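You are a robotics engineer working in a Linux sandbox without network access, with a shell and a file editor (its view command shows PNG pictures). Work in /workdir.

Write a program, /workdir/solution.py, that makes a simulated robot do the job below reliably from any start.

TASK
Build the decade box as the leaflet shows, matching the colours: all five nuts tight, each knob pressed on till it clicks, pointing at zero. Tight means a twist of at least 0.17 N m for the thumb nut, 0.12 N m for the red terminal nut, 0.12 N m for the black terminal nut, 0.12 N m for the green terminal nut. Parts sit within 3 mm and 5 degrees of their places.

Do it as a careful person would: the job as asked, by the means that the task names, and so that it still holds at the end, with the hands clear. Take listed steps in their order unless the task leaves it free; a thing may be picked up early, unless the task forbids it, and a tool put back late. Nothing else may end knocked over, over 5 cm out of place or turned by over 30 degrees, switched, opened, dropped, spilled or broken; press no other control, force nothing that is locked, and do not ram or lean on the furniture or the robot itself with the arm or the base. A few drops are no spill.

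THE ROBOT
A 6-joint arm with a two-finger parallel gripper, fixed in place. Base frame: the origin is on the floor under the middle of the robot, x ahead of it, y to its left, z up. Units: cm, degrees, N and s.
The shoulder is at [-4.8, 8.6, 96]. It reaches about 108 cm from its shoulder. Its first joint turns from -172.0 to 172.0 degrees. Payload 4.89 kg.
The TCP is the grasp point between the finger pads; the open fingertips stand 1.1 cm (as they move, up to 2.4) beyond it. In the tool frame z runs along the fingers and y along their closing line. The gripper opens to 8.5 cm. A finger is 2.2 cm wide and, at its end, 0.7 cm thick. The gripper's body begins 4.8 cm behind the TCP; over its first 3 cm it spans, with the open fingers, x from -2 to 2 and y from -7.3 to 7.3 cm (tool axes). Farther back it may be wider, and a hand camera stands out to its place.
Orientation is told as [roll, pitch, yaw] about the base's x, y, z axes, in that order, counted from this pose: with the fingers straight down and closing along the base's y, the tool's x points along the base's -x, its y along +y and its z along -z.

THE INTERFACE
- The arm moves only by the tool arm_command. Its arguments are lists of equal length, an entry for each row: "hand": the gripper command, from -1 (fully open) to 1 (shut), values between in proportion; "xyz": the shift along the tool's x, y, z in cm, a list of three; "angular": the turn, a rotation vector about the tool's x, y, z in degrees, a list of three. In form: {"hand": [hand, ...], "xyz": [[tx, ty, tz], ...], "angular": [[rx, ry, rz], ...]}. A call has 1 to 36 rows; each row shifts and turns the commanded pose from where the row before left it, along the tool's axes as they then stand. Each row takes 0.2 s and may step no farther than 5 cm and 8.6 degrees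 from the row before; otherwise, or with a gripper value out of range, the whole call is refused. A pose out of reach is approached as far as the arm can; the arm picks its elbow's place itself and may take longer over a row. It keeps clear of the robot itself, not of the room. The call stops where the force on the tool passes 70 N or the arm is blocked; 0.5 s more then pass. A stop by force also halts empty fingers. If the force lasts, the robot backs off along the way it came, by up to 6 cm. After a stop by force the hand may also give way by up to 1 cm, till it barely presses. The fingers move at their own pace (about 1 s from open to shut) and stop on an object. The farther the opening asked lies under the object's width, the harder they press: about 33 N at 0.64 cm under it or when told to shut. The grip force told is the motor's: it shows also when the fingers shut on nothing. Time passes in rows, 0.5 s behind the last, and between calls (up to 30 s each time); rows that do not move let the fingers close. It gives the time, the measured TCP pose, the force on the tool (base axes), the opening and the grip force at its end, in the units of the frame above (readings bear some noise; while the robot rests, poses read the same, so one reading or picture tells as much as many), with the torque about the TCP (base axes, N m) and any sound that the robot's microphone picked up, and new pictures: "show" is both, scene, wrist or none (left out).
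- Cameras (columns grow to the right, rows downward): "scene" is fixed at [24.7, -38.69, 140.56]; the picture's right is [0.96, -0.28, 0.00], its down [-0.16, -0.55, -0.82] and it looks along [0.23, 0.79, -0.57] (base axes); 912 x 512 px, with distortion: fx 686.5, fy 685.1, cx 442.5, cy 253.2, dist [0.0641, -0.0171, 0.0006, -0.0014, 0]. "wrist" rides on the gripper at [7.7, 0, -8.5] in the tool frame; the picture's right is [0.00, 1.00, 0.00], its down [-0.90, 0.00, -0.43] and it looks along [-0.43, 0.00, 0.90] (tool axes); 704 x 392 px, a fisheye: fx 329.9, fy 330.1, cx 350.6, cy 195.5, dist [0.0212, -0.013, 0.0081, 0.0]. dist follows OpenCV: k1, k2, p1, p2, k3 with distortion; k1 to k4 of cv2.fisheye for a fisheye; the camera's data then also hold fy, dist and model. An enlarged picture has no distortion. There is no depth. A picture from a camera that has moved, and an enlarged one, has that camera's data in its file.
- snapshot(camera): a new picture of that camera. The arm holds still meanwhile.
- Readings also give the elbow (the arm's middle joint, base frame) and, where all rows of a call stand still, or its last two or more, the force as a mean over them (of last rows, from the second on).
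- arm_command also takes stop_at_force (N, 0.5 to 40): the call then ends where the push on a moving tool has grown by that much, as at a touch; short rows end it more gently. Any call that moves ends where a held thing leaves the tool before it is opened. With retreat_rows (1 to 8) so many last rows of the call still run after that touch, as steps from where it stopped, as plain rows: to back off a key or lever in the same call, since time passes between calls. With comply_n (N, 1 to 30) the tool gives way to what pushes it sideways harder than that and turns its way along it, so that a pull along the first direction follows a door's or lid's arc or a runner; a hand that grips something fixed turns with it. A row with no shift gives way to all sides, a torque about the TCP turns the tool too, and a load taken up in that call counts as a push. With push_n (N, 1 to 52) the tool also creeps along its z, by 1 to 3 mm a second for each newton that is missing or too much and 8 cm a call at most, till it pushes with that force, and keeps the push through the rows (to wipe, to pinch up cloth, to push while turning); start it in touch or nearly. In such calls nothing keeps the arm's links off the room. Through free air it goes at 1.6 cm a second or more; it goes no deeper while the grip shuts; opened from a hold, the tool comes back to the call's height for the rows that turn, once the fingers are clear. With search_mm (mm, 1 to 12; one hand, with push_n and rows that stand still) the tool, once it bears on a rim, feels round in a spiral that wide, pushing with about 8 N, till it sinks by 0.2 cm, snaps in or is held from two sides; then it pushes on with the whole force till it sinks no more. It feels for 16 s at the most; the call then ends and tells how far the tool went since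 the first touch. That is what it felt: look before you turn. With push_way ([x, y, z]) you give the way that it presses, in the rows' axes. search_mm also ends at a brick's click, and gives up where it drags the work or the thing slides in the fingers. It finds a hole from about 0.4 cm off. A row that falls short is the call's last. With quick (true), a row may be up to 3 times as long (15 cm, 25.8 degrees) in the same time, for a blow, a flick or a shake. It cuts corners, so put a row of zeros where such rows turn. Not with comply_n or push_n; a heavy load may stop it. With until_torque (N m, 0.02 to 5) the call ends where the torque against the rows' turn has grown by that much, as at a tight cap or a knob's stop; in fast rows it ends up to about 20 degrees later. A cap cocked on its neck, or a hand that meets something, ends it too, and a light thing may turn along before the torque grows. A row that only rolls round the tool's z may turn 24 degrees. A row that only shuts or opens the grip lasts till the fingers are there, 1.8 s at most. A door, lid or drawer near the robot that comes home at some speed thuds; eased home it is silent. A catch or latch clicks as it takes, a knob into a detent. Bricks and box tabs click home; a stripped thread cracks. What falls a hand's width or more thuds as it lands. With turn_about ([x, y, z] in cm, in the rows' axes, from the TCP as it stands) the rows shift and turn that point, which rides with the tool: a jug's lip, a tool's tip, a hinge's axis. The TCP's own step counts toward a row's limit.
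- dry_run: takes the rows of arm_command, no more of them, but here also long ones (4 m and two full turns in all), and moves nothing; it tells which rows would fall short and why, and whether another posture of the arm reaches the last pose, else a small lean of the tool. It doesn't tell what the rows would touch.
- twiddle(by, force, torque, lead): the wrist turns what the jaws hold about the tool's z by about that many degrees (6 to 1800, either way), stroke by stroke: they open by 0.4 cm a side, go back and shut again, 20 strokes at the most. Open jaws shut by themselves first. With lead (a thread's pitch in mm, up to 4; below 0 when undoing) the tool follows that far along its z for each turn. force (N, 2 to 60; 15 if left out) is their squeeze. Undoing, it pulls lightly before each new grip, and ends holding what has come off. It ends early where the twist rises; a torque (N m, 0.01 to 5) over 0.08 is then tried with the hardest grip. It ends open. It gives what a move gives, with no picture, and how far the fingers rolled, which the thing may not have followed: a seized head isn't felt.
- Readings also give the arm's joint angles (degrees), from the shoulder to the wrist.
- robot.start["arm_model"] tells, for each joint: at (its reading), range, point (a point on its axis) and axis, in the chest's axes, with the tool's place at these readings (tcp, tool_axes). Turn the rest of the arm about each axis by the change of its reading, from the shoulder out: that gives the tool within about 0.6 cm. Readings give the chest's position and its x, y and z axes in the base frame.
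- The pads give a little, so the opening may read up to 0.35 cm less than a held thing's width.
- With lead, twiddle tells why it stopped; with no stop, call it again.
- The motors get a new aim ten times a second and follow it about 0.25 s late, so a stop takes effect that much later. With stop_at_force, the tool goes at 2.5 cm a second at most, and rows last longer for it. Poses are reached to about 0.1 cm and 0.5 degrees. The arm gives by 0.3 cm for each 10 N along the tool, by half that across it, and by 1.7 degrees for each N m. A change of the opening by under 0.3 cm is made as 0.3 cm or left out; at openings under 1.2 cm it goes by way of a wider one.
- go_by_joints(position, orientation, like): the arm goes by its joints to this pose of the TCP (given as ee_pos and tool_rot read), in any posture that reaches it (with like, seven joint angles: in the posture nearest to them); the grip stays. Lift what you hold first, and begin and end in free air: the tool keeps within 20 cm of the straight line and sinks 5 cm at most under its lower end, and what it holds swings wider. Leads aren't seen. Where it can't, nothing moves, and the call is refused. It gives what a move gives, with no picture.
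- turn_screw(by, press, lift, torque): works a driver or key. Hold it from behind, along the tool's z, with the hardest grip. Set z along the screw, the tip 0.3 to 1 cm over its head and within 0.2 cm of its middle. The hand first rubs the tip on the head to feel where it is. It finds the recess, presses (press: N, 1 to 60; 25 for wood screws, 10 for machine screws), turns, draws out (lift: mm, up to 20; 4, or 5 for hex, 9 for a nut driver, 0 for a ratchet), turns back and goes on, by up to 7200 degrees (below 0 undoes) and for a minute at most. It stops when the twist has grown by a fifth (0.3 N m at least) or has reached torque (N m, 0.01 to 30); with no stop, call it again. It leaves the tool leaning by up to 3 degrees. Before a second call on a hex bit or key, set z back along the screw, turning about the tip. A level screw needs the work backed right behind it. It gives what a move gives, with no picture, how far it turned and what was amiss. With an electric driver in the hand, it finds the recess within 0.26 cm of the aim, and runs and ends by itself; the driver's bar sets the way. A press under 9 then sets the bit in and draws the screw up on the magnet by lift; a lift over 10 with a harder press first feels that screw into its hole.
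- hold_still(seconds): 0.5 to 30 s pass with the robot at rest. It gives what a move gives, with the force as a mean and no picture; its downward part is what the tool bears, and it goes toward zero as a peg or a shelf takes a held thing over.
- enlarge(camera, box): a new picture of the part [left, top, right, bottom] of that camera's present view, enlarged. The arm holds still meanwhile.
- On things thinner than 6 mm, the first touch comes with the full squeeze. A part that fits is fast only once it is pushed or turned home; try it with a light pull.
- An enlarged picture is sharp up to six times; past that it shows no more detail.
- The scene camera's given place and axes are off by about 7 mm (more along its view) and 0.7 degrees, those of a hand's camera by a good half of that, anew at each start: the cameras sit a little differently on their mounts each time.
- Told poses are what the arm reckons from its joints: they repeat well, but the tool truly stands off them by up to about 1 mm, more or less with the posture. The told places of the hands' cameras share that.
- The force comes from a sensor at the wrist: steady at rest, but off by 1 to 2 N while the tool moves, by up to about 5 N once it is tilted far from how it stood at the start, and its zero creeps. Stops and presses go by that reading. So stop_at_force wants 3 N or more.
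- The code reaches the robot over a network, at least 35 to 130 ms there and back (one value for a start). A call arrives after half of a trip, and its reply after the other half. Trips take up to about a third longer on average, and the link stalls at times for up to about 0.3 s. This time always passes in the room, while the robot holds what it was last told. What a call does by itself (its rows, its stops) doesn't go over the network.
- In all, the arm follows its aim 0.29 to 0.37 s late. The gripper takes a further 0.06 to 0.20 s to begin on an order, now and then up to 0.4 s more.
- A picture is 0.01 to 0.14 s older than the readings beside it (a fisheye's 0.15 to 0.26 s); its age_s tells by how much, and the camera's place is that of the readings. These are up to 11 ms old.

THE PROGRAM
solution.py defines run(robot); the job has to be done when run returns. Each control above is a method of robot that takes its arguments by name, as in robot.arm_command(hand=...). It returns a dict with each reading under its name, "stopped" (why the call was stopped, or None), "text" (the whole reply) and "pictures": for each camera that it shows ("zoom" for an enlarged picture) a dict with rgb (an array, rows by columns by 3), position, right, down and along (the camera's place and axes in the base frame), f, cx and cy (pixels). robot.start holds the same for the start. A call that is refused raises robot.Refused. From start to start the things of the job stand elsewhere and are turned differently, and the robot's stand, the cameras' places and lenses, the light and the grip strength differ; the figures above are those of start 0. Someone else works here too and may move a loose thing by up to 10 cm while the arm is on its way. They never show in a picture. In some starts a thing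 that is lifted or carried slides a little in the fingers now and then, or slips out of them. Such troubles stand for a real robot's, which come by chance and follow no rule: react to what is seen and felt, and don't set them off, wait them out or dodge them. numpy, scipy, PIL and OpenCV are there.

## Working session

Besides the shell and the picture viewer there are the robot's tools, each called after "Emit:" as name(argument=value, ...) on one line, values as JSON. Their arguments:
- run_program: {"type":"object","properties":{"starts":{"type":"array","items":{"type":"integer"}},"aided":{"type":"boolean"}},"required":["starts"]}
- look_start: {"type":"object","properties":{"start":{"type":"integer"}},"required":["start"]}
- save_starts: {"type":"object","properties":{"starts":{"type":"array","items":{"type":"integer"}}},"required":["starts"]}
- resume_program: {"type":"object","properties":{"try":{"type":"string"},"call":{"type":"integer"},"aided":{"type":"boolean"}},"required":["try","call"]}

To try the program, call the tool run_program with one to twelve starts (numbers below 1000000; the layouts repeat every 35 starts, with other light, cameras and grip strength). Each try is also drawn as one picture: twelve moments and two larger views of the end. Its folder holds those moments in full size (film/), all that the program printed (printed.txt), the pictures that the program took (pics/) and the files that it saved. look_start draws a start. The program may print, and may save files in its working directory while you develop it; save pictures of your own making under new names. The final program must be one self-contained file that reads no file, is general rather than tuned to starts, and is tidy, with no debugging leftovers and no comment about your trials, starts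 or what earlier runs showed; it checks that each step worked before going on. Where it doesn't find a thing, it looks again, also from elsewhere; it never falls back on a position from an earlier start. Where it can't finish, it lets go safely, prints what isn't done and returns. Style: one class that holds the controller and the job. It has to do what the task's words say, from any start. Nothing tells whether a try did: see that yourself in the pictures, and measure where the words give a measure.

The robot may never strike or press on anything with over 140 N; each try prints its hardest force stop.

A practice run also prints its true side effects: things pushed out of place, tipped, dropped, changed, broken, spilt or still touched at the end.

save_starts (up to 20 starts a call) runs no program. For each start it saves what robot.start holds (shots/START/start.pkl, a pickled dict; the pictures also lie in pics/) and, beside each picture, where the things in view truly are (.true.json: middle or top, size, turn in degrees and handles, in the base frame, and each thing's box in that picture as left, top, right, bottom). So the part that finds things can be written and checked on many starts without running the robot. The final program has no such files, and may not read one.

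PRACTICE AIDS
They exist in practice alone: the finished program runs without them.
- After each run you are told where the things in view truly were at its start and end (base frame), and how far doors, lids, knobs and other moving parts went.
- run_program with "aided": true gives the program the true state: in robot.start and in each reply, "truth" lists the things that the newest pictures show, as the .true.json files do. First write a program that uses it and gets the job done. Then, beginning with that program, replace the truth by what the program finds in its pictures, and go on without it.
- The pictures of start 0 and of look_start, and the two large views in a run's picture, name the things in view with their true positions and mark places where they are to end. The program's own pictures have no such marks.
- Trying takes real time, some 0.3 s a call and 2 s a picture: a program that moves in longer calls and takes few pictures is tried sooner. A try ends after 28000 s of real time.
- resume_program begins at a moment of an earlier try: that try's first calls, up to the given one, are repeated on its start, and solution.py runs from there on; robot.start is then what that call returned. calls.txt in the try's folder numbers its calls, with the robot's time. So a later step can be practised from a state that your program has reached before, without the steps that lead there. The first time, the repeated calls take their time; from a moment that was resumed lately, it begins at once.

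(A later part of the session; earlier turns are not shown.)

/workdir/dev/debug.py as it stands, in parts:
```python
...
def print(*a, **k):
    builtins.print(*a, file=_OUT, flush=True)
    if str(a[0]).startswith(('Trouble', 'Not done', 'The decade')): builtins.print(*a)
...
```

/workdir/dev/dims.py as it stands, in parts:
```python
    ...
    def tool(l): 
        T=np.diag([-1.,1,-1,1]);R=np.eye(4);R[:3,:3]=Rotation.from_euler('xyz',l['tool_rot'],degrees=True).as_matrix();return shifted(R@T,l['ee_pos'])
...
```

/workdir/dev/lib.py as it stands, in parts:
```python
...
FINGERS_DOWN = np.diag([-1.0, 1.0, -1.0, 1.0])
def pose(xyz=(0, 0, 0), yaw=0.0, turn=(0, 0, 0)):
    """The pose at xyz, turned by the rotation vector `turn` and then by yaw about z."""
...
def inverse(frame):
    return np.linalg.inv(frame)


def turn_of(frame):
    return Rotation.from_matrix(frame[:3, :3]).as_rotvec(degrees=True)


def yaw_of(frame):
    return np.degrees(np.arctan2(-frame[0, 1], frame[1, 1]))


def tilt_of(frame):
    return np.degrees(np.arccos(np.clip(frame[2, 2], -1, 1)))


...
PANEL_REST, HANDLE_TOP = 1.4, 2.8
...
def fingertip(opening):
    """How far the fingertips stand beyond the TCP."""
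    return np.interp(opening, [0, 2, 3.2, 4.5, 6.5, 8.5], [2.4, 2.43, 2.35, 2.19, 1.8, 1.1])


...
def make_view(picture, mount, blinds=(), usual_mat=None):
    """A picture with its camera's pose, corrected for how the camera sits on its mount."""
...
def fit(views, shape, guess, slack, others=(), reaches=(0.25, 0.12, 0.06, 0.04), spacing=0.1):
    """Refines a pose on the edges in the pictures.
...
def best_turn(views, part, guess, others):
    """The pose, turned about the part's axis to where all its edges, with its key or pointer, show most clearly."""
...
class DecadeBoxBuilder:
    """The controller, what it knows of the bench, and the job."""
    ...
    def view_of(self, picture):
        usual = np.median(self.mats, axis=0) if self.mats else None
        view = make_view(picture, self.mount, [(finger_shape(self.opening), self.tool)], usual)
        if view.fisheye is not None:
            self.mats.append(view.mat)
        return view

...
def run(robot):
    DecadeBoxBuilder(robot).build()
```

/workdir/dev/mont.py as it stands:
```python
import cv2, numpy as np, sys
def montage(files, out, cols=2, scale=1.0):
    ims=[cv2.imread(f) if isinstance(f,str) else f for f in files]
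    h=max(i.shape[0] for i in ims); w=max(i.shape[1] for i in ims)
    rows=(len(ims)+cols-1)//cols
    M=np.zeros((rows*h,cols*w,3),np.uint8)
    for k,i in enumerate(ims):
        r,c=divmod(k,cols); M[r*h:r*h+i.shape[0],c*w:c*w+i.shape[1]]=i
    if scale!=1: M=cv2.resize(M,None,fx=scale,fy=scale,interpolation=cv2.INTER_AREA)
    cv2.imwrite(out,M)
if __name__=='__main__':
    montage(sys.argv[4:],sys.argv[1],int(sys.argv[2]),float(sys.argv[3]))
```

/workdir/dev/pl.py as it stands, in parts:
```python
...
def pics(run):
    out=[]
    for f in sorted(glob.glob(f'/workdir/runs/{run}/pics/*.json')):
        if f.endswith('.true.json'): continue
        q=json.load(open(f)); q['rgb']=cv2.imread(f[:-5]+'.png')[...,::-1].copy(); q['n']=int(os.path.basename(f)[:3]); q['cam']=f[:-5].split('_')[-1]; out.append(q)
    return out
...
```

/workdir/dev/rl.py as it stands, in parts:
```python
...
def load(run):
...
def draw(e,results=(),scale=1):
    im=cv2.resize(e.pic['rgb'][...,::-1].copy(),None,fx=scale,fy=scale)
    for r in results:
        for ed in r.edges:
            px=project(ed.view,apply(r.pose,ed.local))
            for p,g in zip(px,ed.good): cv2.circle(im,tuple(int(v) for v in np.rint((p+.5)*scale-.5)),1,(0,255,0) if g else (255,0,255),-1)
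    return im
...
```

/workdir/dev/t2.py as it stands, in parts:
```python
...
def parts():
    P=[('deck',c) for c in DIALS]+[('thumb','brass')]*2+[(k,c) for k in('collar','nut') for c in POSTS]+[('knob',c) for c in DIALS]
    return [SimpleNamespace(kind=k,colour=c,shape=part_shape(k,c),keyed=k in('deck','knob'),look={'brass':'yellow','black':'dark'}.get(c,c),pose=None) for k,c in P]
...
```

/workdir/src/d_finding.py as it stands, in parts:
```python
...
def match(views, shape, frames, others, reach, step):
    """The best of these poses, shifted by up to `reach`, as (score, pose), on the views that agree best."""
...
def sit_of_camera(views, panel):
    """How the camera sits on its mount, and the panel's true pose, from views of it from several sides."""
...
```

```bash
cd /workdir; cat src/c_pictures.py src/d_finding.py; cat dev/pl.py; ls runs | tail -30
```

```text
# ---------------------------------------------------------------- pictures

LOOKS = ("bench", "red", "yellow", "green", "blue", "shade", "dark", "light", "grey")
LIKENESS = np.array([                                   # how well each look suits each paint
    [-1, 1, -1, -1, -1, -0.3, 0.1, 0, 0.1],             # red
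    [-1, -1, 1, -1, -1, -0.3, 0.1, 0, 0.1],             # yellow
    [-1, -1, -1, 1, -1, -0.1, 0.1, 0, 0.1],             # green
    [-1, -1, -1, -1, 1, -0.1, 0.1, 0, 0.1],             # blue
    [-1, -1, 1, -1, -1, -0.3, 0.1, 0, 0.1],             # brass
    [-1, -0.5, -0.5, -0.5, -0.5, 0.2, 1, 0, 0.5],       # black
    [-0.3, 0, 0, 0, 0, 0.5, 1, -0.3, 0.3],              # hole
    [-1, -0.3, -0.3, -0.3, -0.3, -0.5, -0.5, 1, 0.5],   # white
    [-0.3, 0, 0, 0, 0, 0.3, 0.5, 0.8, 0.8],             # metal
    [-1, -1, -1, 1, -1, 0, 0.3, -0.5, 0.3],             # board
    [-0.3, -1, -1, -0.5, -0.5, 1, 1, -0.5, 0.3],        # steel
    [1, -1, -1, -1, -1, 0.6, -0.7, -0.5, 0]])           # bench


def mat_colour(rgb, usual=None):
    """The colour of the bench mat: the bluest broad surface that isn't dark, or the usual if none is like it."""
    pixels = rgb[::4, ::4].reshape(-1, 3) + 4.0
    red, green, blue = np.log(pixels).T
    cast_of = blue - red
    alike = (abs(green - red - 0.7 * cast_of) < 0.07) & (cast_of < 0.5) & (pixels[:, 0] < 250) & (pixels[:, 1] > 55)
    if usual is not None:
        alike &= cast_of > np.log(usual[2] / usual[0]) - 0.2
    if alike.mean() < 0.05:
        return np.array(PAINTS["bench"], float) if usual is None else usual
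    alike &= green > np.percentile(green[alike], 50) - 0.4
    alike &= abs(cast_of - np.percentile(cast_of[alike], 70)) < 0.1
    unclipped = alike & (pixels[:, 2] <= max(250, np.percentile(pixels[alike, 2], 20)))
    return np.median(pixels[alike, 0]) * np.median(pixels[unclipped] / pixels[unclipped, :1], axis=0)


def classify(rgb, mat):
    """The look of each pixel, once exposure and colour cast are evened out on the bench mat."""
    rgb = cv2.GaussianBlur(rgb.astype(np.float32), (0, 0), 0.6) + 4
    ratio, clipped = rgb / mat, rgb > 252
    ratio = np.where(clipped & clipped[..., 2:], np.maximum(ratio, ratio[..., :1]), ratio)
    log_r, log_g, log_b = np.moveaxis(np.log(ratio), 2, 0)
    even = ratio * PAINTS["bench"]
    r, g, b = np.moveaxis(even, 2, 0)
    r = np.where(clipped[..., 0], np.maximum(r, g), r)
    tint = np.hypot(log_r - log_g, log_b - log_g)
    plain = (tint < 0.11 - 0.1 * np.maximum(log_r, 0)) & (log_g > -0.45) & (log_g < 0.35) & ~clipped[..., 0]
    rules = [ndimage.binary_opening(plain, np.ones((3, 3))),
             (r > 1.3 * np.maximum(g, b) + 4) & (g - b < 0.35 * (r - b)),
             (np.minimum(r, g) > 1.3 * b + 5) & (r > 0.92 * g),
             g > 1.12 * np.maximum(r, b) + 3,
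             (b > 1.27 * g + 5) & (b > 1.55 * r),
             (tint < 0.13) & (log_g < -0.3),
             even.max(axis=2) < 90,
             (even.min(axis=2) > 138) | (rgb.min(axis=2) > 235)]
    return np.select(rules, range(len(rules)), LOOKS.index("grey")).astype(np.uint8)


def make_view(picture, mount, blinds=(), usual_mat=None):
    """A picture with its camera's pose, corrected for how the camera sits on its mount."""
    left, _, right = np.linalg.svd(np.array([picture["right"], picture["down"], picture["along"]]).T)
    told = pose(picture["position"])
    told[:3, :3] = left @ right
    logs = np.log(cv2.GaussianBlur(picture["rgb"].astype(np.float32), (0, 0), 0.8) + 25)
    mat = mat_colour(picture["rgb"], usual_mat)
    return SimpleNamespace(told=told, frame=told @ mount, logs=logs, mat=mat, looks=classify(picture["rgb"], mat),
                           focal=np.array([picture["f"], picture.get("fy", picture["f"])]),
                           centre=np.array([picture["cx"], picture["cy"]]), blinds=list(blinds),
                           fisheye=picture["dist"] if picture.get("model") == "fisheye" else None)


def project(view, points):
    """The pixels at which these points show."""
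    local = apply(inverse(view.frame), points)
    flat = local[..., :2] / np.maximum(local[..., 2:], 1e-3)
    if view.fisheye is not None:
        r = np.maximum(length(flat), 1e-9)
        angle = np.arctan(r)
        flat *= (angle / r * np.polyval([*view.fisheye[::-1], 1], angle * angle))[..., None]
    return flat * view.focal + view.centre


def in_picture(view, pixels, margin=2):
    inside = ((pixels > margin) & (pixels < np.array(view.looks.shape[::-1]) - 1 - margin)).all(axis=-1)
    return inside if view.fisheye is None else inside & (length(pixels - view.centre) < 1.05 * view.focal[0])


def looks_at(view, pixels):
    rows, columns = view.looks.shape
    cells = np.rint(np.clip(pixels, 0, (columns - 1, rows - 1))).astype(int)
    return view.looks[cells[..., 1], cells[..., 0]]


def shows(view, points, *looks):
    """Which of the points are seen against one of these looks."""
    pixels = project(view, points)
    return in_picture(view, pixels) & np.isin(looks_at(view, pixels), [LOOKS.index(look) for look in looks])


def sample(image, pixels):
    """The image's values at a two-dimensional array of pixel positions."""
    pixels = pixels.astype(np.float32)
    return cv2.remap(image, pixels[..., 0], pixels[..., 1], cv2.INTER_LINEAR, borderMode=cv2.BORDER_REPLICATE)


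def rays_to(view, points):
    rays = points - view.frame[:3, 3]
    return rays / length(rays)[..., None]


def visible_edges(view, shape, frame, others, spacing):
    """The shape's edge points that should show as a change of colour in this view."""
    eye = view.frame[:3, 3]
    local, tangents = outline(shape, apply(inverse(frame), eye), spacing)
    points = apply(frame, local)
    across = np.cross(rays_to(view, points), tangents @ frame[:3, :3].T)
    across /= np.maximum(length(across), 1e-9)[:, None]
    scene = [(shape, frame), *others]
    paints = np.array([cast(scene, eye, rays_to(view, points + step * across))[0] for step in (-0.012, 0.012)])
    in_sight = cast(scene, eye, rays_to(view, points), shrink=0.005)[1] > length(points - eye)
    change = PAINT_LOGS[paints[1]] - PAINT_LOGS[paints[0]]
    grey = change.mean(axis=1, keepdims=True)
    shiny, hidden = ((paints == PAINT_NAMES.index(paint)).any(axis=0) for paint in ("metal", "hand"))
    change -= grey * np.where(shiny, 1, np.where(length(change - grey) > 0.5, 0.85, 0))[:, None]
    keep = (length(change) > 0.45) & in_sight & ~hidden & in_picture(view, project(view, points), 6)
    normals = project(view, points + 0.01 * across) - project(view, points)
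    return SimpleNamespace(view=view, local=local[keep], normals=normals[keep] / length(normals[keep])[:, None],
                           change=change[keep] / length(change[keep])[:, None])


def trace_edges(edges, frame, reach):
    """Looks within `reach` cm across each edge for the change of colour that is expected there."""
    view, points = edges.view, apply(frame, edges.local)
    edges.scale = length(points - view.frame[:3, 3]) / view.focal[0]
    pixels, span = project(view, points), reach / np.median(edges.scale) + 1.5
    steps = np.arange(-span - 1.5, span + 1.6, 0.5)
    strips = sample(view.logs, pixels[:, None] + steps[:, None] * edges.normals[:, None])
    profile = np.einsum("nsc,nc->ns", strips, edges.change)
    rise, steps = profile[:, 6:] - profile[:, :-6], steps[3:-3]
    best = np.clip((rise * np.exp(-0.5 * (steps / span) ** 2)).argmax(axis=1), 1, len(steps) - 2)
    before, peak, after = (rise[np.arange(len(best)), best + i] for i in (-1, 0, 1))
    nudge = np.clip(0.5 * (before - after) / np.minimum(before - 2 * peak + after, -1e-6), -1, 1)
    edges.found = pixels + (steps[best] + 0.5 * nudge)[:, None] * edges.normals
    edges.contrast, edges.clear = peak, peak > 0.07


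def edge_errors(edges, frame):
    misses = project(edges.view, apply(frame, edges.local)) - edges.found
    return (misses * edges.normals).sum(axis=1) * edges.scale


def fit(views, shape, guess, slack, others=(), reaches=(0.25, 0.12, 0.06, 0.04), spacing=0.1):
    """Refines a pose on the edges in the pictures.

    `slack` tells how far the guess may be off in x, y, z and in turns about these (the shape's axes).
    The result holds the pose, the share of the expected edges that were seen, and as its
    support the number of edge points that were seen less the number that were missed.
    """
    slack = np.array(slack, float)
    free, change = slack > 0, np.zeros(6)
    result = SimpleNamespace(pose=guess, share=0.0, support=-np.inf, edges=[])

    def moved(values):
        change[free] = values
        return guess @ pose(change[:3], turn=change[3:])

    for reach in reaches:
        seen = [visible_edges(view, shape, result.pose, [*others, *view.blinds], spacing) for view in views]
        seen = [edges for edges in seen if len(edges.local) > 5]
        if not seen:
            return result
        for edges in seen:
            trace_edges(edges, result.pose, reach)
        soft = max(reach / 4, 0.012)

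        def cost(values):
            errors = np.concatenate([edge_errors(e, moved(values))[e.clear] for e in seen]) / soft
            return np.concatenate([np.sign(errors) * np.sqrt(np.log1p(errors ** 2)), 3 * values / slack[free]])

        result.pose = moved(least_squares(cost, change[free], x_scale=slack[free], max_nfev=15).x)
    for edges in seen:
        edges.good = edges.clear & (abs(edge_errors(edges, result.pose)) < 0.03 + 0.7 * edges.scale)
    good = np.concatenate([edges.good for edges in seen])
    result.edges, result.share, result.support = seen, good.mean(), 2 * good.sum() - len(good)
    return result


def best_turn(views, part, guess, others):
    """The pose, turned about the part's axis to where all its edges, with its key or pointer, show most clearly."""
    def clarity(result):
        return sum((np.clip(edges.contrast / 0.3, 0, 1) - 0.65).sum() for edges in result.edges)

    fits = [fit(views, part.shape, guess @ pose(yaw=yaw), (0.3, 0.3, 0, 0, 0, 15), others, (0.3, 0.12, 0.06))
            for yaw in range(0, 360, 15) if part.keyed]
    return max(fits, key=clarity).pose if fits else guess


def likeness(view, shape, frame, others, offsets):
    """How much the view looks like the shape among the others, from -1 to 1, at each offset of its pose.

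    The result is None where too little of the shape would be in sight.
    """
    middle, radius = bounds(shape)
    centre, eye, step = apply(frame, middle), view.frame[:3, 3], (radius + 0.3) / (14 if radius < 5 else 40)
    if not in_picture(view, project(view, centre)):
        return None
    plane = np.linalg.svd([centre - eye])[2][1:]
    points = centre + grid(radius + 0.3, radius + 0.3, step)[..., :2] @ plane
    paint, depth = cast([(shape, frame)], eye, rays_to(view, points.reshape(-1, 3)))
    inside = np.isfinite(depth)
    near = (ndimage.distance_transform_edt(~inside.reshape(points.shape[:2])) <= max(1.5, 0.4 / step)).ravel()
    points, paint, depth, inside = points.reshape(-1, 3)[near], paint[near], depth[near], inside[near]
    pixels = project(view, points)
    background, cover = cast([*others, *view.blinds], eye, rays_to(view, points))
    seen = in_picture(view, pixels) & np.where(inside, cover > depth, background != PAINT_NAMES.index("hand"))
    if seen[inside].mean() < 0.6 or seen[~inside].mean() < 0.2:
        return None
    weights = seen * np.where(inside, 0.6 / seen[inside].sum(), 0.4 / seen[~inside].sum())
    shifts = project(view, centre + offsets) - project(view, centre)
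    looks = looks_at(view, pixels[seen] + shifts[:, None])
    if (paint[inside] == PAINT_NAMES.index("black")).mean() > 0.6:
        looks[looks == LOOKS.index("shade")] = LOOKS.index("dark")
    behind = LIKENESS[background[seen], looks]
    evidence = LIKENESS[paint[seen], looks] - np.maximum(behind, 0) * np.isfinite(cover[seen])
    return np.where(inside[seen], evidence, behind) @ weights[seen]


def match(views, shape, frames, others, reach, step):
    """The best of these poses, shifted by up to `reach`, as (score, pose), on the views that agree best."""
    offsets, best = grid(reach, reach, step).reshape(-1, 3), (-1.0, frames[0])
    for frame in frames:
        scores = [likeness(view, shape, frame, others, offsets) for view in views]
        scores = [score for score in scores if score is not None]
        if scores:
            top = np.sort(scores, axis=0)[-4:]
            score = top.sum(axis=0) / max(len(top), min(len(views), 1.5))
            if score.max() > best[0]:
                best = score.max(), shifted(frame, offsets[score.argmax()])
    return best


# ---------------------------------------------------------------- finding the things

def find_plate(views, shape, centre, face, look, rests=(np.eye(4),)):
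    """The pose of the panel or the case, by its broad face that lies `face` above its origin, or None."""
    step, candidates = 0.5, []
    ground, cells = centre + grid(60, 60, step), grid(14, 14, step)
    for view in views:
        filled = shows(view, ground + face * UP, look).astype(np.float32)
        bare = shows(view, ground + face * UP, "bench").astype(np.float32)
        scores = []
        for yaw in range(0, 180, 6):
            outside = (abs(apply(pose(yaw=-yaw), cells))[..., :2] - (10.8, 5.4)).max(axis=2)
            body, rim = outside < 0, (outside > 0.5) & (outside < 2.5)
            scores.append(cv2.filter2D(filled, -1, body / body.sum() - rim / rim.sum())
                          + cv2.filter2D(bare, -1, 0.3 * rim / rim.sum() - body / body.sum()))
        score, turn = np.max(scores, axis=0), 6 * np.argmax(scores, axis=0)
        candidates += [(score[cell], ground[cell], turn[cell]) for cell in peaks(score, 25, 0.3)[:2]]
    for _, place, yaw in sorted(candidates, key=lambda candidate: -candidate[0])[:5]:
        results = []
        for flip in (0, 180):
            frames = [pose(place, yaw + flip + change) @ rest for change in range(-6, 7, 3) for rest in rests]
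            guess, tilt = match(views, shape, frames, (), 2.0, 0.5)[1], 15 * (len(rests) > 1)
            result = fit(views, shape, guess, (2, 2, 2, tilt, tilt, 6), (), (1.0, 1.0, 0.6, 0.3, 0.15), 0.4)
            results.append((colours_agree(views, result.pose, shape), result.share, result.pose))
        agreement, share, frame = max(results, key=lambda result: result[0] + result[1])
        if share > (0.28 if agreement > 0.3 else 0.55):
            return frame
    return None


def colours_agree(views, frame, shape):
    """The share of the shape's red, yellow and blue marks that the best view shows in their places."""
    marks = [solid for solid in shape if PAINT_NAMES[solid.paint] in ("red", "yellow", "blue")]
    across = grid(0.8, 0.8, 0.4).reshape(-1, 3) + UP
    return max(np.mean([shows(view, apply(frame, mark.middle + mark.half * across), PAINT_NAMES[mark.paint]).any()
                        for mark in marks]) for view in views)


def turned(rest, place, step, keyed):
    """The poses of a part that rests in this way at this place, `step` degrees apart where that matters."""
    return [pose(place, yaw) @ rest for yaw in (range(0, 360, step) if keyed or 1 < tilt_of(rest) < 179 else [0])]


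def identify(views, part, place, others):
    """How well the part, resting near this place, explains the views: (score up to 1, pose)."""
    frames = turned(part.rests[0], place, 30, part.keyed)[:3]
    if part.upset:
        frames += [frame for rest in part.rests[1:3] + part.leans[:1] for frame in turned(rest, place, 45, False)]
    coarse = 0.35 if part.kind == "deck" else 0.2
    score, frame = match(views, part.shape, frames, others, 6 * coarse, coarse)
    if score < 0.33:
        return score / 2, frame
    place, upright = footing(part.shape, frame), tilt_of(frame) < 1
    frames = [frame for rest in (part.rests[:1] if upright else part.rests[1:] + part.leans[:2])
              for frame in turned(rest, place, 15, part.keyed and upright)]
    score, frame = match(views, part.shape, frames, others, coarse if upright else 0.6, 0.1)
    slack = (0.5, 0.5, 0, 0, 0, 8 * part.keyed) if upright else (0.5, 0.5, 0.5, 8, 8, 0)
    result = fit(views, part.shape, frame, slack, others, (0.3, 0.2), 0.25)
    return (score + result.share) / 2, result.pose


def find_rest(views, part, place, others, bench):
    """The best fit among all the ways that the part may lie near this place, from close views."""
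    def merit(result):
        points = apply(result.pose, fill(part.shape))
        sunk = max(bench - points[:, 2].min(), -gaps(others, points).min())
        return result.support - 100 * max(0, sunk - 0.2)

    guesses, reach = [], 0.7 * bounds(part.shape)[1]
    for rest in part.rests + part.leans:
        frames = turned(rest, place, 15, part.keyed)
        guesses += [match(views, part.shape, frames[i:i + 4], others, reach, reach / 9)
                    for i in range(0, len(frames), 4)]
    guesses = sorted(guesses, key=lambda guess: -guess[0])[:14]
    fits = [fit(views, part.shape, frame, (0.8, 0.8, 0.8, 15, 15, 15 * part.keyed), others,
                (0.5, 0.5, 0.3, 0.15, 0.08, 0.05), 0.15) for _, frame in guesses]
    return max(fits, key=merit)


def belief(part, score, frame):
    """Above zero where a sighting with this score is worth going to.

    Near where a part fell, any spot of its colour is worth a closer look.
    """
    at = footing(part.shape, frame)
    away = 0 if part.last_seen is None else length((at - part.last_seen)[:2])
    if part.upset and part.last_seen is not None and away < 12:
        score = max(score, 0.34 + score / 10)
    doubt = 0.12 * sum(length(at - other) < 2 for other in part.not_at) + np.interp(away, [0, 11, 25], [0, 0.03, 0.15])
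    return score - doubt - (0.3 if part.upset else 0.37)


def find_parts(views, floor, parts, others):
    """Sets the pose of each of these parts that is found.

    `floor` holds the points that a part could rest on. Those off the bench count only for upset parts.
    """
    step = length((floor[1, 0] - floor[0, 0])[:2])
    bare = np.max([shows(view, floor, "bench") for view in views], axis=0).astype(float)
    there, around = (ndimage.uniform_filter(bare, round(size / step)) for size in (1.5, 7))
    on_top, apart = floor[..., 2] > floor[..., 2].min() + 0.1, gaps(others, floor + UP) > 0.7
    in_the_open = around * ((there < 0.75) & (around > 0.3) & apart & ~on_top)
    for look in {part.look for part in parts}:
        alike, places = [part for part in parts if part.look == look], []
        glossy = ["grey", "shade"] if look == "dark" else []
        spots = [shows(view, floor + 0.8 * UP, look, *glossy).astype(float) for view in views]
        spots = [-ndimage.gaussian_laplace(spot, 0.9 / step) * (0.9 / step) ** 2 for spot in spots]
        votes = np.sort(spots, axis=0)[-4:].mean(axis=0)
        cells = peaks(votes * in_the_open, round(3 / step), 0.06)[:30]
        if any(part.upset for part in alike):
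            cells += peaks(votes * (on_top & apart), round(3 / step), 0.06)[:6]
        for cell in cells:
            taken = [footing(part.shape, frame) for found in places for part, (score, frame) in zip(alike, found)
                     if score > 0.55]
            if all(length(floor[cell] - place) > 1.8 for place in taken):
                places.append([identify(views, part, floor[cell], others) if part.upset or not on_top[cell]
                               else (0.0, np.eye(4)) for part in alike])
        scores = np.reshape([[belief(part, *seen) for part, seen in zip(alike, found)] for found in places],
                            (-1, len(alike)))
        for row, column in zip(*linear_sum_assignment(np.maximum(scores, 0), maximize=True)):
            if scores[row, column] > 0:
                alike[column].pose = places[row][column][1]


def lock_on(view, shape, guess):
    """The best fit from places ever farther round the guess, which may be a few centimetres off."""
    fits = []
    for offset in sorted(grid(2.4, 2.4, 1.2).reshape(-1, 3), key=length):
        fits.append(fit([view], shape, shifted(guess, offset), (2, 2, 2, 3, 3, 3), (),
                        (1.0, 0.6, 0.3, 0.12, 0.06, 0.04), 0.2))
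        if fits[-1].share > 0.7:
            break
    return max(fits, key=lambda result: result.share)


def sit_of_camera(views, panel):
    """How the camera sits on its mount, and the panel's true pose, from views of it from several sides."""
    def unpack(values):
        return pose(values[:3], turn=values[3:6]), panel @ pose(values[6:9], values[9])

    def errors(values):
        mount, frame = unpack(values)
        for edges in seen:
            edges.view.frame = edges.view.told @ mount
        return [(edge_errors(edges, frame) / np.maximum(edges.scale, 0.03))[edges.good] for edges in seen]

    fits = [lock_on(view, panel_shape(), panel) for view in views]
    seen = [result.edges[0] for result in fits if result.share > 0.45]
    if len(seen) < len(views) - 1:
        raise RuntimeError("the panel wasn't seen clearly enough to calibrate the camera")
    best = least_squares(lambda values: np.concatenate([*errors(values), values[:6]]), np.zeros(10), loss="soft_l1").x
    if max(abs(misses).mean() for misses in errors(best)) > 2.2:
        raise RuntimeError("the views of the panel don't agree")
    return unpack(best)


def map_obstacles(views, ground, known):
    """A map of the things that have no model: they may reach up to where some view sees the bench behind.

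    Gives the distance from them for each cell at each level, and the cells that are bare bench.
    """
    step = length(ground[1, 0] - ground[0, 0])
    levels = np.arange(0, 20, step)
    heights, unseen = np.zeros(ground.shape[:2]), np.ones(ground.shape[:2], bool)
    for level in levels:
        unseen[unseen] = ~np.any([shows(view, ground[unseen] + level * UP, "bench") for view in views], axis=0)
        heights[unseen] = level + step
    bare = ndimage.binary_opening(heights == 0, iterations=3)
    before_the_bench = np.cumsum(bare, axis=0) == 0
    modelled = np.minimum(gaps(known, ground + 0.5 * UP), gaps(known, ground + 1.5 * UP)) < 1.0
    heights[before_the_bench | modelled] = 0
    white = np.max([shows(view, ground, "light") for view in views], axis=0) & (heights > 0)
    leaflet = ndimage.uniform_filter(white - 0.35 * (heights > 0), round(8 / step)) > 0
    slope = 1 + np.tan(np.radians(LEAFLET_SLOPE)) * step * np.cumsum(leaflet & (heights > 0), axis=0)
    heights[leaflet] = np.minimum(heights, slope)[leaflet]
    solid = ndimage.grey_closing(heights, size=3)[..., None] > levels
    return step * (ndimage.distance_transform_edt(~solid) - ndimage.distance_transform_edt(solid) - 0.5 * ~solid), bare


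# loads the pictures of a run of the tidy build
from rl import *
import json,glob,os
def pics(run):
    out=[]
    for f in sorted(glob.glob(f'/workdir/runs/{run}/pics/*.json')):
        if f.endswith('.true.json'): continue
        q=json.load(open(f)); q['rgb']=cv2.imread(f[:-5]+'.png')[...,::-1].copy(); q['n']=int(os.path.basename(f)[:3]); q['cam']=f[:-5].split('_')[-1]; out.append(q)
    return out
def sheet(P,name='look.png',size=300,cols=6):
    ims=[]
    for q in P:
        im=cv2.resize(q['rgb'][...,::-1],(size,size)); cv2.putText(im,str(q['n']),(4,18),0,.6,(0,255,255),2); ims.append(im)
    ims+=[ims[0]*0]*(-len(ims)%cols)
    cv2.imwrite(name,np.vstack([np.hstack(ims[i:i+cols]) for i in range(0,len(ims),cols)]))
029_start1408
029_start1409
029_start1413
029_start1415
029_start1418
029_start1425
029_start1429
029_start1431
029_start1460
030_start0
030_start25
030_start31
031_start11
031_start22
031_start25
031_start27
031_start31
031_start8
032_start1435
032_start1438
032_start1439
032_start1440
032_start1442
032_start1445
032_start1447
032_start1451
032_start1466
032_start32
032_start33
032_start34
```

```bash
cd /workdir; ls runs/032_start32 | head; cat runs/032_start32/printed.txt; cat dev/rl.py; ls runs/032_start32/pics | sed -n 1,400p | tr '\n' ' ' | cut -c1-2500; cat runs/032_start32/pics/450_zoom.json; grep -n "" runs/032_start32/calls.txt | sed -n 436,470p | cut -c1-220
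```

```text
calls.txt
film
film.png
pics
printed.txt
solution.py
Trouble: the fingers didn't close on the red terminal nut.
The decade box is built.
# helpers to replay logs of the debug build
import sys,pickle,time
sys.path.insert(0,'/workdir'); sys.path.insert(0,'/workdir/dev')
from lib import *
from mont import montage
np.set_printoptions(precision=3,suppress=True,linewidth=190)
def load(run):
    out=[]
    for tag,q,st,tr in pickle.load(open(f'/workdir/runs/{run}/log.pkl','rb')):
        q=dict(q); q['rgb']=cv2.imdecode(q['rgb'],1); out.append(SimpleNamespace(tag=tag,pic=q,st=SimpleNamespace(**st),truth=tr))
    mats=[]
    for e in out:
        e.usual=np.median(mats,axis=0) if mats else None
        if e.pic.get('model')=='fisheye': mats.append(mat_colour(e.pic['rgb'],e.usual))
    return out
def view(e): return make_view(e.pic,e.st.mount,[(finger_shape(e.st.opening),e.st.tool)],e.usual)
class Stub:
    Refused=KeyError
    def __init__(s,k): s.start=pickle.load(open(f'/workdir/shots/{k%35}/start.pkl','rb'))
def builder(run,e):
    b=DecadeBoxBuilder(Stub(int(run.split('start')[1]))); s=e.st
    b.tool=s.tool; b.aim=s.tool.copy(); b.opening=s.opening; b.mount=s.mount; b.case=s.case; b.held=s.held; b.bench=s.bench; b.play=s.play
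    for p,(n,po,pl) in zip(b.parts,s.parts): p.pose=po; p.placed=pl
    b.load=next((p for p in b.parts if p.name==s.load and p.pose is None and not p.placed),None) or next((p for p in b.parts if p.name==s.load),None)
    b.rest=getattr(s,'rest',None); b.site=getattr(s,'site',None)
    if b.site is not None: b.ground=apply(b.site,grid(42,58,0.5))
    return b
def draw(e,results=(),scale=1):
    im=cv2.resize(e.pic['rgb'][...,::-1].copy(),None,fx=scale,fy=scale)
    for r in results:
        for ed in r.edges:
            px=project(ed.view,apply(r.pose,ed.local))
            for p,g in zip(px,ed.good): cv2.circle(im,tuple(int(v) for v in np.rint((p+.5)*scale-.5)),1,(0,255,0) if g else (255,0,255),-1)
    return im
import lib
RES=[]
_f=lib.fit
def _fit(views,shape,guess,*a,**k):
    r=_f(views,shape,guess,*a,**k); r.guess=guess; RES.append(r); return r
lib.fit=_fit
def resurvey(run,L,first):
    """a builder after the survey whose first picture is L[first]"""
    e0=next(e for e in L if e.tag=='survey'); b=builder(run,L[first])
    if b.site is None:
        P=e0.st.parts[4][1]; outward=yaw_of(P)+90; outward+=180*(abs(wrap(outward-bearing_of(P[:3,3]-b.shoulder)))>90)
        b.site=pose([*P[:2,3],b.bench],outward)@pose([12,0,0]); b.ground=apply(b.site,grid(42,58,0.5))
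    n=0
    while first+n<len(L) and L[first+n].tag=='survey': n+=1
    it=iter(L[first:first+n]); b.look_from=lambda *a: view(next(it)); b.survey(wide=n==8); return b
def mapimage(b,scale=3):
    h=((b.distances<0).sum(axis=2)*0.5); im=cv2.applyColorMap(np.clip(h*16,0,255).astype(np.uint8),cv2.COLORMAP_JET); im[h==0]=(90,90,90); im[b.bare]=(200,200,200)
    im[gaps(b.scene(),b.ground+0.4*UP)<0]=(255,255,255) ; return cv2.resize(im[::-1,::-1],None,fx=scale,fy=scale,interpolation=cv2.INTER_NEAREST)
LOOKCOL=np.array([(160,120,90),(0,0,255),(0,220,255),(0,200,0),(255,60,0),(90,60,50),(0,0,0),(255,255,255),(200,0,200)],np.uint8)
000_scene.json 000_scene.png 000_wrist.json 000_wrist.png 001_wrist.json 001_wrist.png 002_wrist.json 002_wrist.png 005_zoom.json 005_zoom.png 008_zoom.json 008_zoom.png 010_zoom.json 010_zoom.png 013_zoom.json 013_zoom.png 014_wrist.json 014_wrist.png 016_wrist.json 016_wrist.png 017_wrist.json 017_wrist.png 018_wrist.json 018_wrist.png 020_wrist.json 020_wrist.png 021_wrist.json 021_wrist.png 025_zoom.json 025_zoom.png 027_zoom.json 027_zoom.png 034_zoom.json 034_zoom.png 035_zoom.json 035_zoom.png 044_zoom.json 044_zoom.png 045_zoom.json 045_zoom.png 047_zoom.json 047_zoom.png 050_zoom.json 050_zoom.png 057_zoom.json 057_zoom.png 058_zoom.json 058_zoom.png 065_zoom.json 065_zoom.png 066_zoom.json 066_zoom.png 069_zoom.json 069_zoom.png 071_zoom.json 071_zoom.png 078_zoom.json 078_zoom.png 079_zoom.json 079_zoom.png 086_zoom.json 086_zoom.png 087_zoom.json 087_zoom.png 089_zoom.json 089_zoom.png 092_zoom.json 092_zoom.png 104_zoom.json 104_zoom.png 106_zoom.json 106_zoom.png 113_zoom.json 113_zoom.png 114_zoom.json 114_zoom.png 124_zoom.json 124_zoom.png 125_zoom.json 125_zoom.png 127_zoom.json 127_zoom.png 129_zoom.json 129_zoom.png 135_zoom.json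 135_zoom.png 143_zoom.json 143_zoom.png 144_zoom.json 144_zoom.png 146_zoom.json 146_zoom.png 152_zoom.json 152_zoom.png 153_zoom.json 153_zoom.png 154_zoom.json 154_zoom.png 185_zoom.json 185_zoom.png 186_zoom.json 186_zoom.png 187_zoom.json 187_zoom.png 189_zoom.json 189_zoom.png 194_zoom.json 194_zoom.png 195_zoom.json 195_zoom.png 196_zoom.json 196_zoom.png 228_zoom.json 228_zoom.png 229_zoom.json 229_zoom.png 230_zoom.json 230_zoom.png 232_zoom.json 232_zoom.png 237_zoom.json 237_zoom.png 238_zoom.json 238_zoom.png 239_zoom.json 239_zoom.png 246_zoom.json 246_zoom.png 247_zoom.json 247_zoom.png 248_zoom.json 248_zoom.png 250_zoom.json 250_zoom.png 255_zoom.json 255_zoom.png 256_zoom.json 256_zoom.png 257_zoom.json 257_zoom.png 267_zoom.json 267_zoom.png 268_zoom.json 268_zoom.png 269_zoom.json 269_zoom.png 271_zoom.json 271_zoom.png 276_zoom.json 276_zoom.png 277_zoom.json 277_zoom.png 278_zoom.json 278_zoom.png 288_zoom.json 288_zoom.png 289_zoom.json 289_zoom.png 290_zoom.json 290_zoom.png 292_zoom.json 292_zoom.png 298_wrist.json 298_wrist.png 299_wrist.json 299_wrist.png 300_wrist.json 300_wrist.png 301_wrist.json 301_wrist.png 302_wrist.json 302_wrist.png 304_wrist.json 304_wrist.png 306_zoom.json 306_zoom.png 308_zoom.json 308_zoom.png 310_zoom.json 310_zoom.png 322_zoom.json 322_zoom.png 324_zoom.js
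{"position": [61.92, 60.72, 93.67], "right": [0.9593, 0.2824, 0.0052], "down": [0.2527, -0.8666, 0.4302], "along": [0.126, -0.4115, -0.9027], "f": 1867.0, "cx": 352.7, "cy": -8.5, "age_s": 0.169}436:436 1121.5 s enlarge
437:437 1124.9 s arm_command
438:438 1125.1 s enlarge
439:439 1128.6 s arm_command
440:440 1130.8 s arm_command
441:441 1132.2 s arm_command
442:442 1137.7 s arm_command
443:443 1137.8 s enlarge
444:444 1138.2 s enlarge
445:445 1140.5 s arm_command
446:446 1142.5 s arm_command
447:447 1144.2 s arm_command
448:448 1146.1 s arm_command
449:449 1147.9 s arm_command
450:450 1151.3 s arm_command
451:451 1154.6 s arm_command
452:452 1156.0 s arm_command
453:453 1157.2 s arm_command
454:454 1159.0 s arm_command
455:455 1159.2 s enlarge
456:456 1159.6 s enlarge
457:457 1163.1 s arm_command
458:458 1163.3 s enlarge
459:459 1166.5 s arm_command
460:460 1166.7 s enlarge
461:461 1170.2 s arm_command
462:462 1172.4 s arm_command
463:463 1173.8 s arm_command
464:464 1177.2 s arm_command
465:465 1180.8 s arm_command
466:466 1184.0 s arm_command
467:467 1185.2 s arm_command
468:468 1187.6 s arm_command
469:469 1191.0 s arm_command
470:470 1191.1 s enlarge
```

```bash
cd /workdir/dev; cat > _a.py <<'EOF'
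from pl import *
P=pics('032_start32'); byn={q['n']:q for q in P if q['cam']!='scene'}
print([ (q['n'],q['cam']) for q in P if q['n']>430])
print(json.load(open('/workdir/runs/032_start32/pics/001_wrist.json')))
print(json.load(open('/workdir/runs/032_start32/pics/000_wrist.json')))
EOF
OMP_NUM_THREADS=1 python3 _a.py; ls ../runs/032_start32/film; cat t11.py | head -50
```

```text
[(438, 'zoom'), (439, 'zoom'), (441, 'zoom'), (443, 'zoom'), (449, 'zoom'), (450, 'zoom'), (461, 'zoom'), (462, 'zoom'), (464, 'zoom'), (466, 'zoom'), (471, 'zoom'), (472, 'zoom'), (485, 'zoom'), (486, 'zoom'), (488, 'zoom'), (490, 'zoom'), (495, 'zoom'), (496, 'zoom'), (507, 'zoom'), (508, 'zoom'), (510, 'zoom'), (513, 'zoom'), (523, 'zoom'), (525, 'zoom'), (530, 'zoom'), (531, 'zoom'), (543, 'zoom'), (544, 'zoom'), (548, 'wrist')]
{'position': [24.31, 56.64, 112.48], 'right': [-0.768, 0.6406, 0.0008], 'down': [0.5788, 0.6935, 0.429], 'along': [0.2743, 0.3298, -0.9033], 'f': 329.9, 'cx': 350.6, 'cy': 195.5, 'fy': 330.1, 'dist': [0.0212, -0.013, 0.0081, 0.0], 'model': 'fisheye', 'age_s': 0.185}
{'position': [47.88, 29.52, 117.35], 'right': [-0.0039, 1.0, -0.0006], 'down': [0.9021, 0.0039, 0.4314], 'along': [0.4314, 0.0011, -0.9021], 'f': 329.9, 'cx': 350.6, 'cy': 195.5, 'fy': 330.1, 'dist': [0.0212, -0.013, 0.0081, 0.0], 'model': 'fisheye', 'age_s': 0.164}
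00_0s.png
01_41s.png
02_98s.png
03_130s.png
04_185s.png
05_260s.png
06_393s.png
07_575s.png
08_802s.png
09_944s.png
10_1107s.png
11_1237s.png
from rl import *
import glob
D=[d for f in sorted(glob.glob('/tmp/turns/*.pkl')) for d in pickle.load(open(f,'rb')) if len(d['fits'])>20]
def ramp(c,lo,hi): return np.clip((c-lo)/(hi-lo),0,1)*2-1
S={'support':lambda f:f['support'],
 'c15 .07-.25':lambda f:ramp(f['c15'],.07,.25).sum(),
 'c15 .1-.4':lambda f:ramp(f['c15'],.1,.4).sum(),
 'c06 .1-.4':lambda f:ramp(f['c06'],.1,.4).sum(),
 'c15 .1-.6':lambda f:ramp(f['c15'],.1,.6).sum(),
 'c06 .1-.6':lambda f:ramp(f['c06'],.1,.6).sum(),
 'c15 0-1':lambda f:ramp(f['c15'],0,1).sum(),
 'c15 miss':lambda f:(ramp(f['c15'],.07,.3)-1).sum(),
 'c06 miss':lambda f:(ramp(f['c06'],.07,.3)-1).sum(),
 'c15 miss.5':lambda f:(ramp(f['c15'],.07,.3)-.5).sum(),
 'c06 miss.5':lambda f:(ramp(f['c06'],.07,.3)-.5).sum(),
 'c15 mean':lambda f:200*ramp(f['c15'],.07,.4).mean(),
 'c06 mean':lambda f:200*ramp(f['c06'],.07,.4).mean(),
}
for d in D:
    votes=[max(d['fits'],key=s)['yaw'] for s in S.values()]
    d['true']=max(votes,key=lambda v:sum(abs(wrap(v-w))<12 for w in votes)); d['kind']=d['name'].split()[1]+' '+d['tag']
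    if d['truth'] and abs(wrap(d['truth'][0]-d['true']))>12: print('truth differs',d['run'],d['i'],d['kind'],d['truth'],d['true'])
for kind in sorted({d['kind'] for d in D}):
    print(kind,sum(d['kind']==kind for d in D))
    for n,s in S.items():
        m=[]
        for d in D:
            if d['kind']!=kind: continue
            a=[s(f) for f in d['fits'] if abs(wrap(f['yaw']-d['true']))<10]; w=[s(f) for f in d['fits'] if abs(wrap(f['yaw']-d['true']))>=20]
            m.append(max(a)-max(w))
        m=np.sort(m); print('   %-12s'%n,np.round(m[:6]),'median %.0f'%np.median(m))
```

Emit:
save_starts(starts=[32,33,34])

```text
shots/32: start.pkl, pics/000_scene.true.json, pics/000_wrist.true.json
shots/33: start.pkl, pics/000_scene.true.json, pics/000_wrist.true.json
shots/34: start.pkl, pics/000_scene.true.json, pics/000_wrist.true.json
```

```bash
cd /workdir/dev; cat > k1.py <<'EOF'
from pl import *
def prep(run):
    k=int(run.split('start')[1])
    P=pics(run); byn={q['n']:q for q in P if q['cam']!='scene'}
    st=pickle.load(open(f'/workdir/shots/{k%35}/start.pkl','rb'))
    class R: Refused=KeyError; start=st
    b=DecadeBoxBuilder(R)
    W=[q for q in P if q['n']>0]
    first=next(i for i,q in enumerate(W) if q['cam']=='zoom')
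    def tool_of(q): return make_view(q,np.eye(4)).told@inverse(b.camera)
    def V(q,opening=8.5):
        b.tool=tool_of(q); b.opening=opening; return b.view_of(q)
    views=[V(q) for q in W[first-2:first]]
    b.panel.pose=next(p for p in map(b.panel_in,views) if p is not None)
    views+=[V(q) for q in W[first:first+4]]
    b.mount,pp=sit_of_camera(views,b.panel.pose); b.bench=pp[2,3]-PANEL_REST
    for q in W[first+4:first+10]: V(q)
    return b,byn,V
if __name__=='__main__':
    b,byn,V=prep('032_start32')
    print(b.mount[:3,3],turn_of(b.mount),b.bench)
    ims=[]
    for part,n,n2 in zip(b.parts[13:],(450,472,496,531),(462,486,508,544)):
        v=V(byn[n],2.5)
        g=b.tool@pose([0,0,fingertip(2.5)+part.grip])@FINGERS_DOWN
        g=match([v],part.shape,[g],[],0.5,0.05)[1]
        r=best_turn([v],part,g,[])
        print(part.name,'tool yaw',yaw_of(b.tool@FINGERS_DOWN),'tilt',tilt_of(b.tool@FINGERS_DOWN),'pos',b.tool[:3,3])
        for slack in ((.3,.3,0,0,0,8),(.3,.3,.3,0,0,8),(.3,.3,.3,3,3,8)):
            f=fit([v],part.shape,r,slack,[],(0.15,0.08,0.04),0.07)
            h=inverse(b.tool)@f.pose
            print('   ',slack,'yaw %.1f'%yaw_of(f.pose),'held',h[:3,3],'share %.2f'%f.share,'tilt',turn_of(pose(yaw=-yaw_of(f.pose))@f.pose))
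            if slack[2]==0: 
                e=SimpleNamespace(pic=byn[n]); ims.append(cv2.resize(draw(e,[f]),(704,704)))
    cv2.imwrite('look.png',np.vstack([np.hstack(ims[:2]),np.hstack(ims[2:])]))
EOF
OMP_NUM_THREADS=1 python3 k1.py; cat ../shots/32/pics/000_scene.true.json | python3 -c "
import json,sys
d=json.load(sys.stdin)
for t in (d if isinstance(d,list) else d.get('things',d)): print(str(t)[:200])" | head -8
```

```text
[0.031 0.032 0.78 ] [-0.315 -0.222  0.02 ] 74.04000348194359
{'name': 'steel case', 'centre': [61.8, 48.4, 77.3], 'size': [22.0, 11.2, 6.7], 'yaw': -89.0, 'tilt': 0, 'foot_top_z': [74.0, 80.7], 'box': [320, 197, 450, 327]}
{'name': 'red switch deck', 'centre': [36.9, 47.3, 76.7], 'size': [3.0, 3.7, 5.3], 'yaw': -174.0, 'tilt': 0, 'foot_top_z': [74.0, 79.3], 'box': [500, 318, 525, 347]}
{'name': 'yellow switch deck', 'centre': [42.8, 73.9, 76.7], 'size': [3.0, 3.7, 5.3], 'yaw': -2.0, 'tilt': 0, 'foot_top_z': [74.0, 79.3], 'box': [366, 436, 395, 466]}
{'name': 'green switch deck', 'centre': [68.3, 63.6, 76.7], 'size': [3.0, 3.7, 5.3], 'yaw': -6.0, 'tilt': 0, 'foot_top_z': [74.0, 79.3], 'box': [286, 294, 312, 321]}
{'name': 'blue switch deck', 'centre': [73.1, 74.7, 76.7], 'size': [3.0, 3.7, 5.3], 'yaw': 33.0, 'tilt': 0, 'foot_top_z': [74.0, 79.3], 'box': [218, 329, 243, 355]}
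{'name': 'dial panel', 'centre': [48.0, 51.2, 76.8], 'size': [22.0, 11.2, 2.8], 'yaw': -90.0, 'tilt': 0, 'foot_top_z': [75.4, 78.2], 'box': [375, 248, 507, 385]}
{'name': 'red terminal collar', 'centre': [54.5, 66.8, 74.6], 'size': [1.9, 1.9, 1.2], 'yaw': 144.0, 'tilt': 0, 'foot_top_z': [74.0, 75.2], 'box': [345, 360, 359, 374]}
{'name': 'black terminal collar', 'centre': [56.5, 34.4, 74.6], 'size': [1.9, 1.9, 1.2], 'yaw': 155.0, 'tilt': 0, 'foot_top_z': [74.0, 75.2], 'box': [453, 221, 463, 232]}Traceback (most recent call last):
  File "/workdir/dev/k1.py", line 26, in <module>
    g=match([v],part.shape,[g],[],0.5,0.05)[1]
      ~~~~~^^^^^^^^^^^^^^^^^^^^^^^^^^^^^^^^
  File "/workdir/dev/lib.py", line 633, in match
    scores = [likeness(view, shape, frame, others, offsets) for view in views]
              ~~~~~~~~^^^^^^^^^^^^^^^^^^^^^^^^^^^^^^^^^^^^^
  File "/workdir/dev/lib.py", line 624, in likeness
    behind = LIKENESS[background[seen], looks]
             ~~~~~~~~^^^^^^^^^^^^^^^^^^^^^^^^^
IndexError: index 12 is out of bounds for axis 0 with size 12
```

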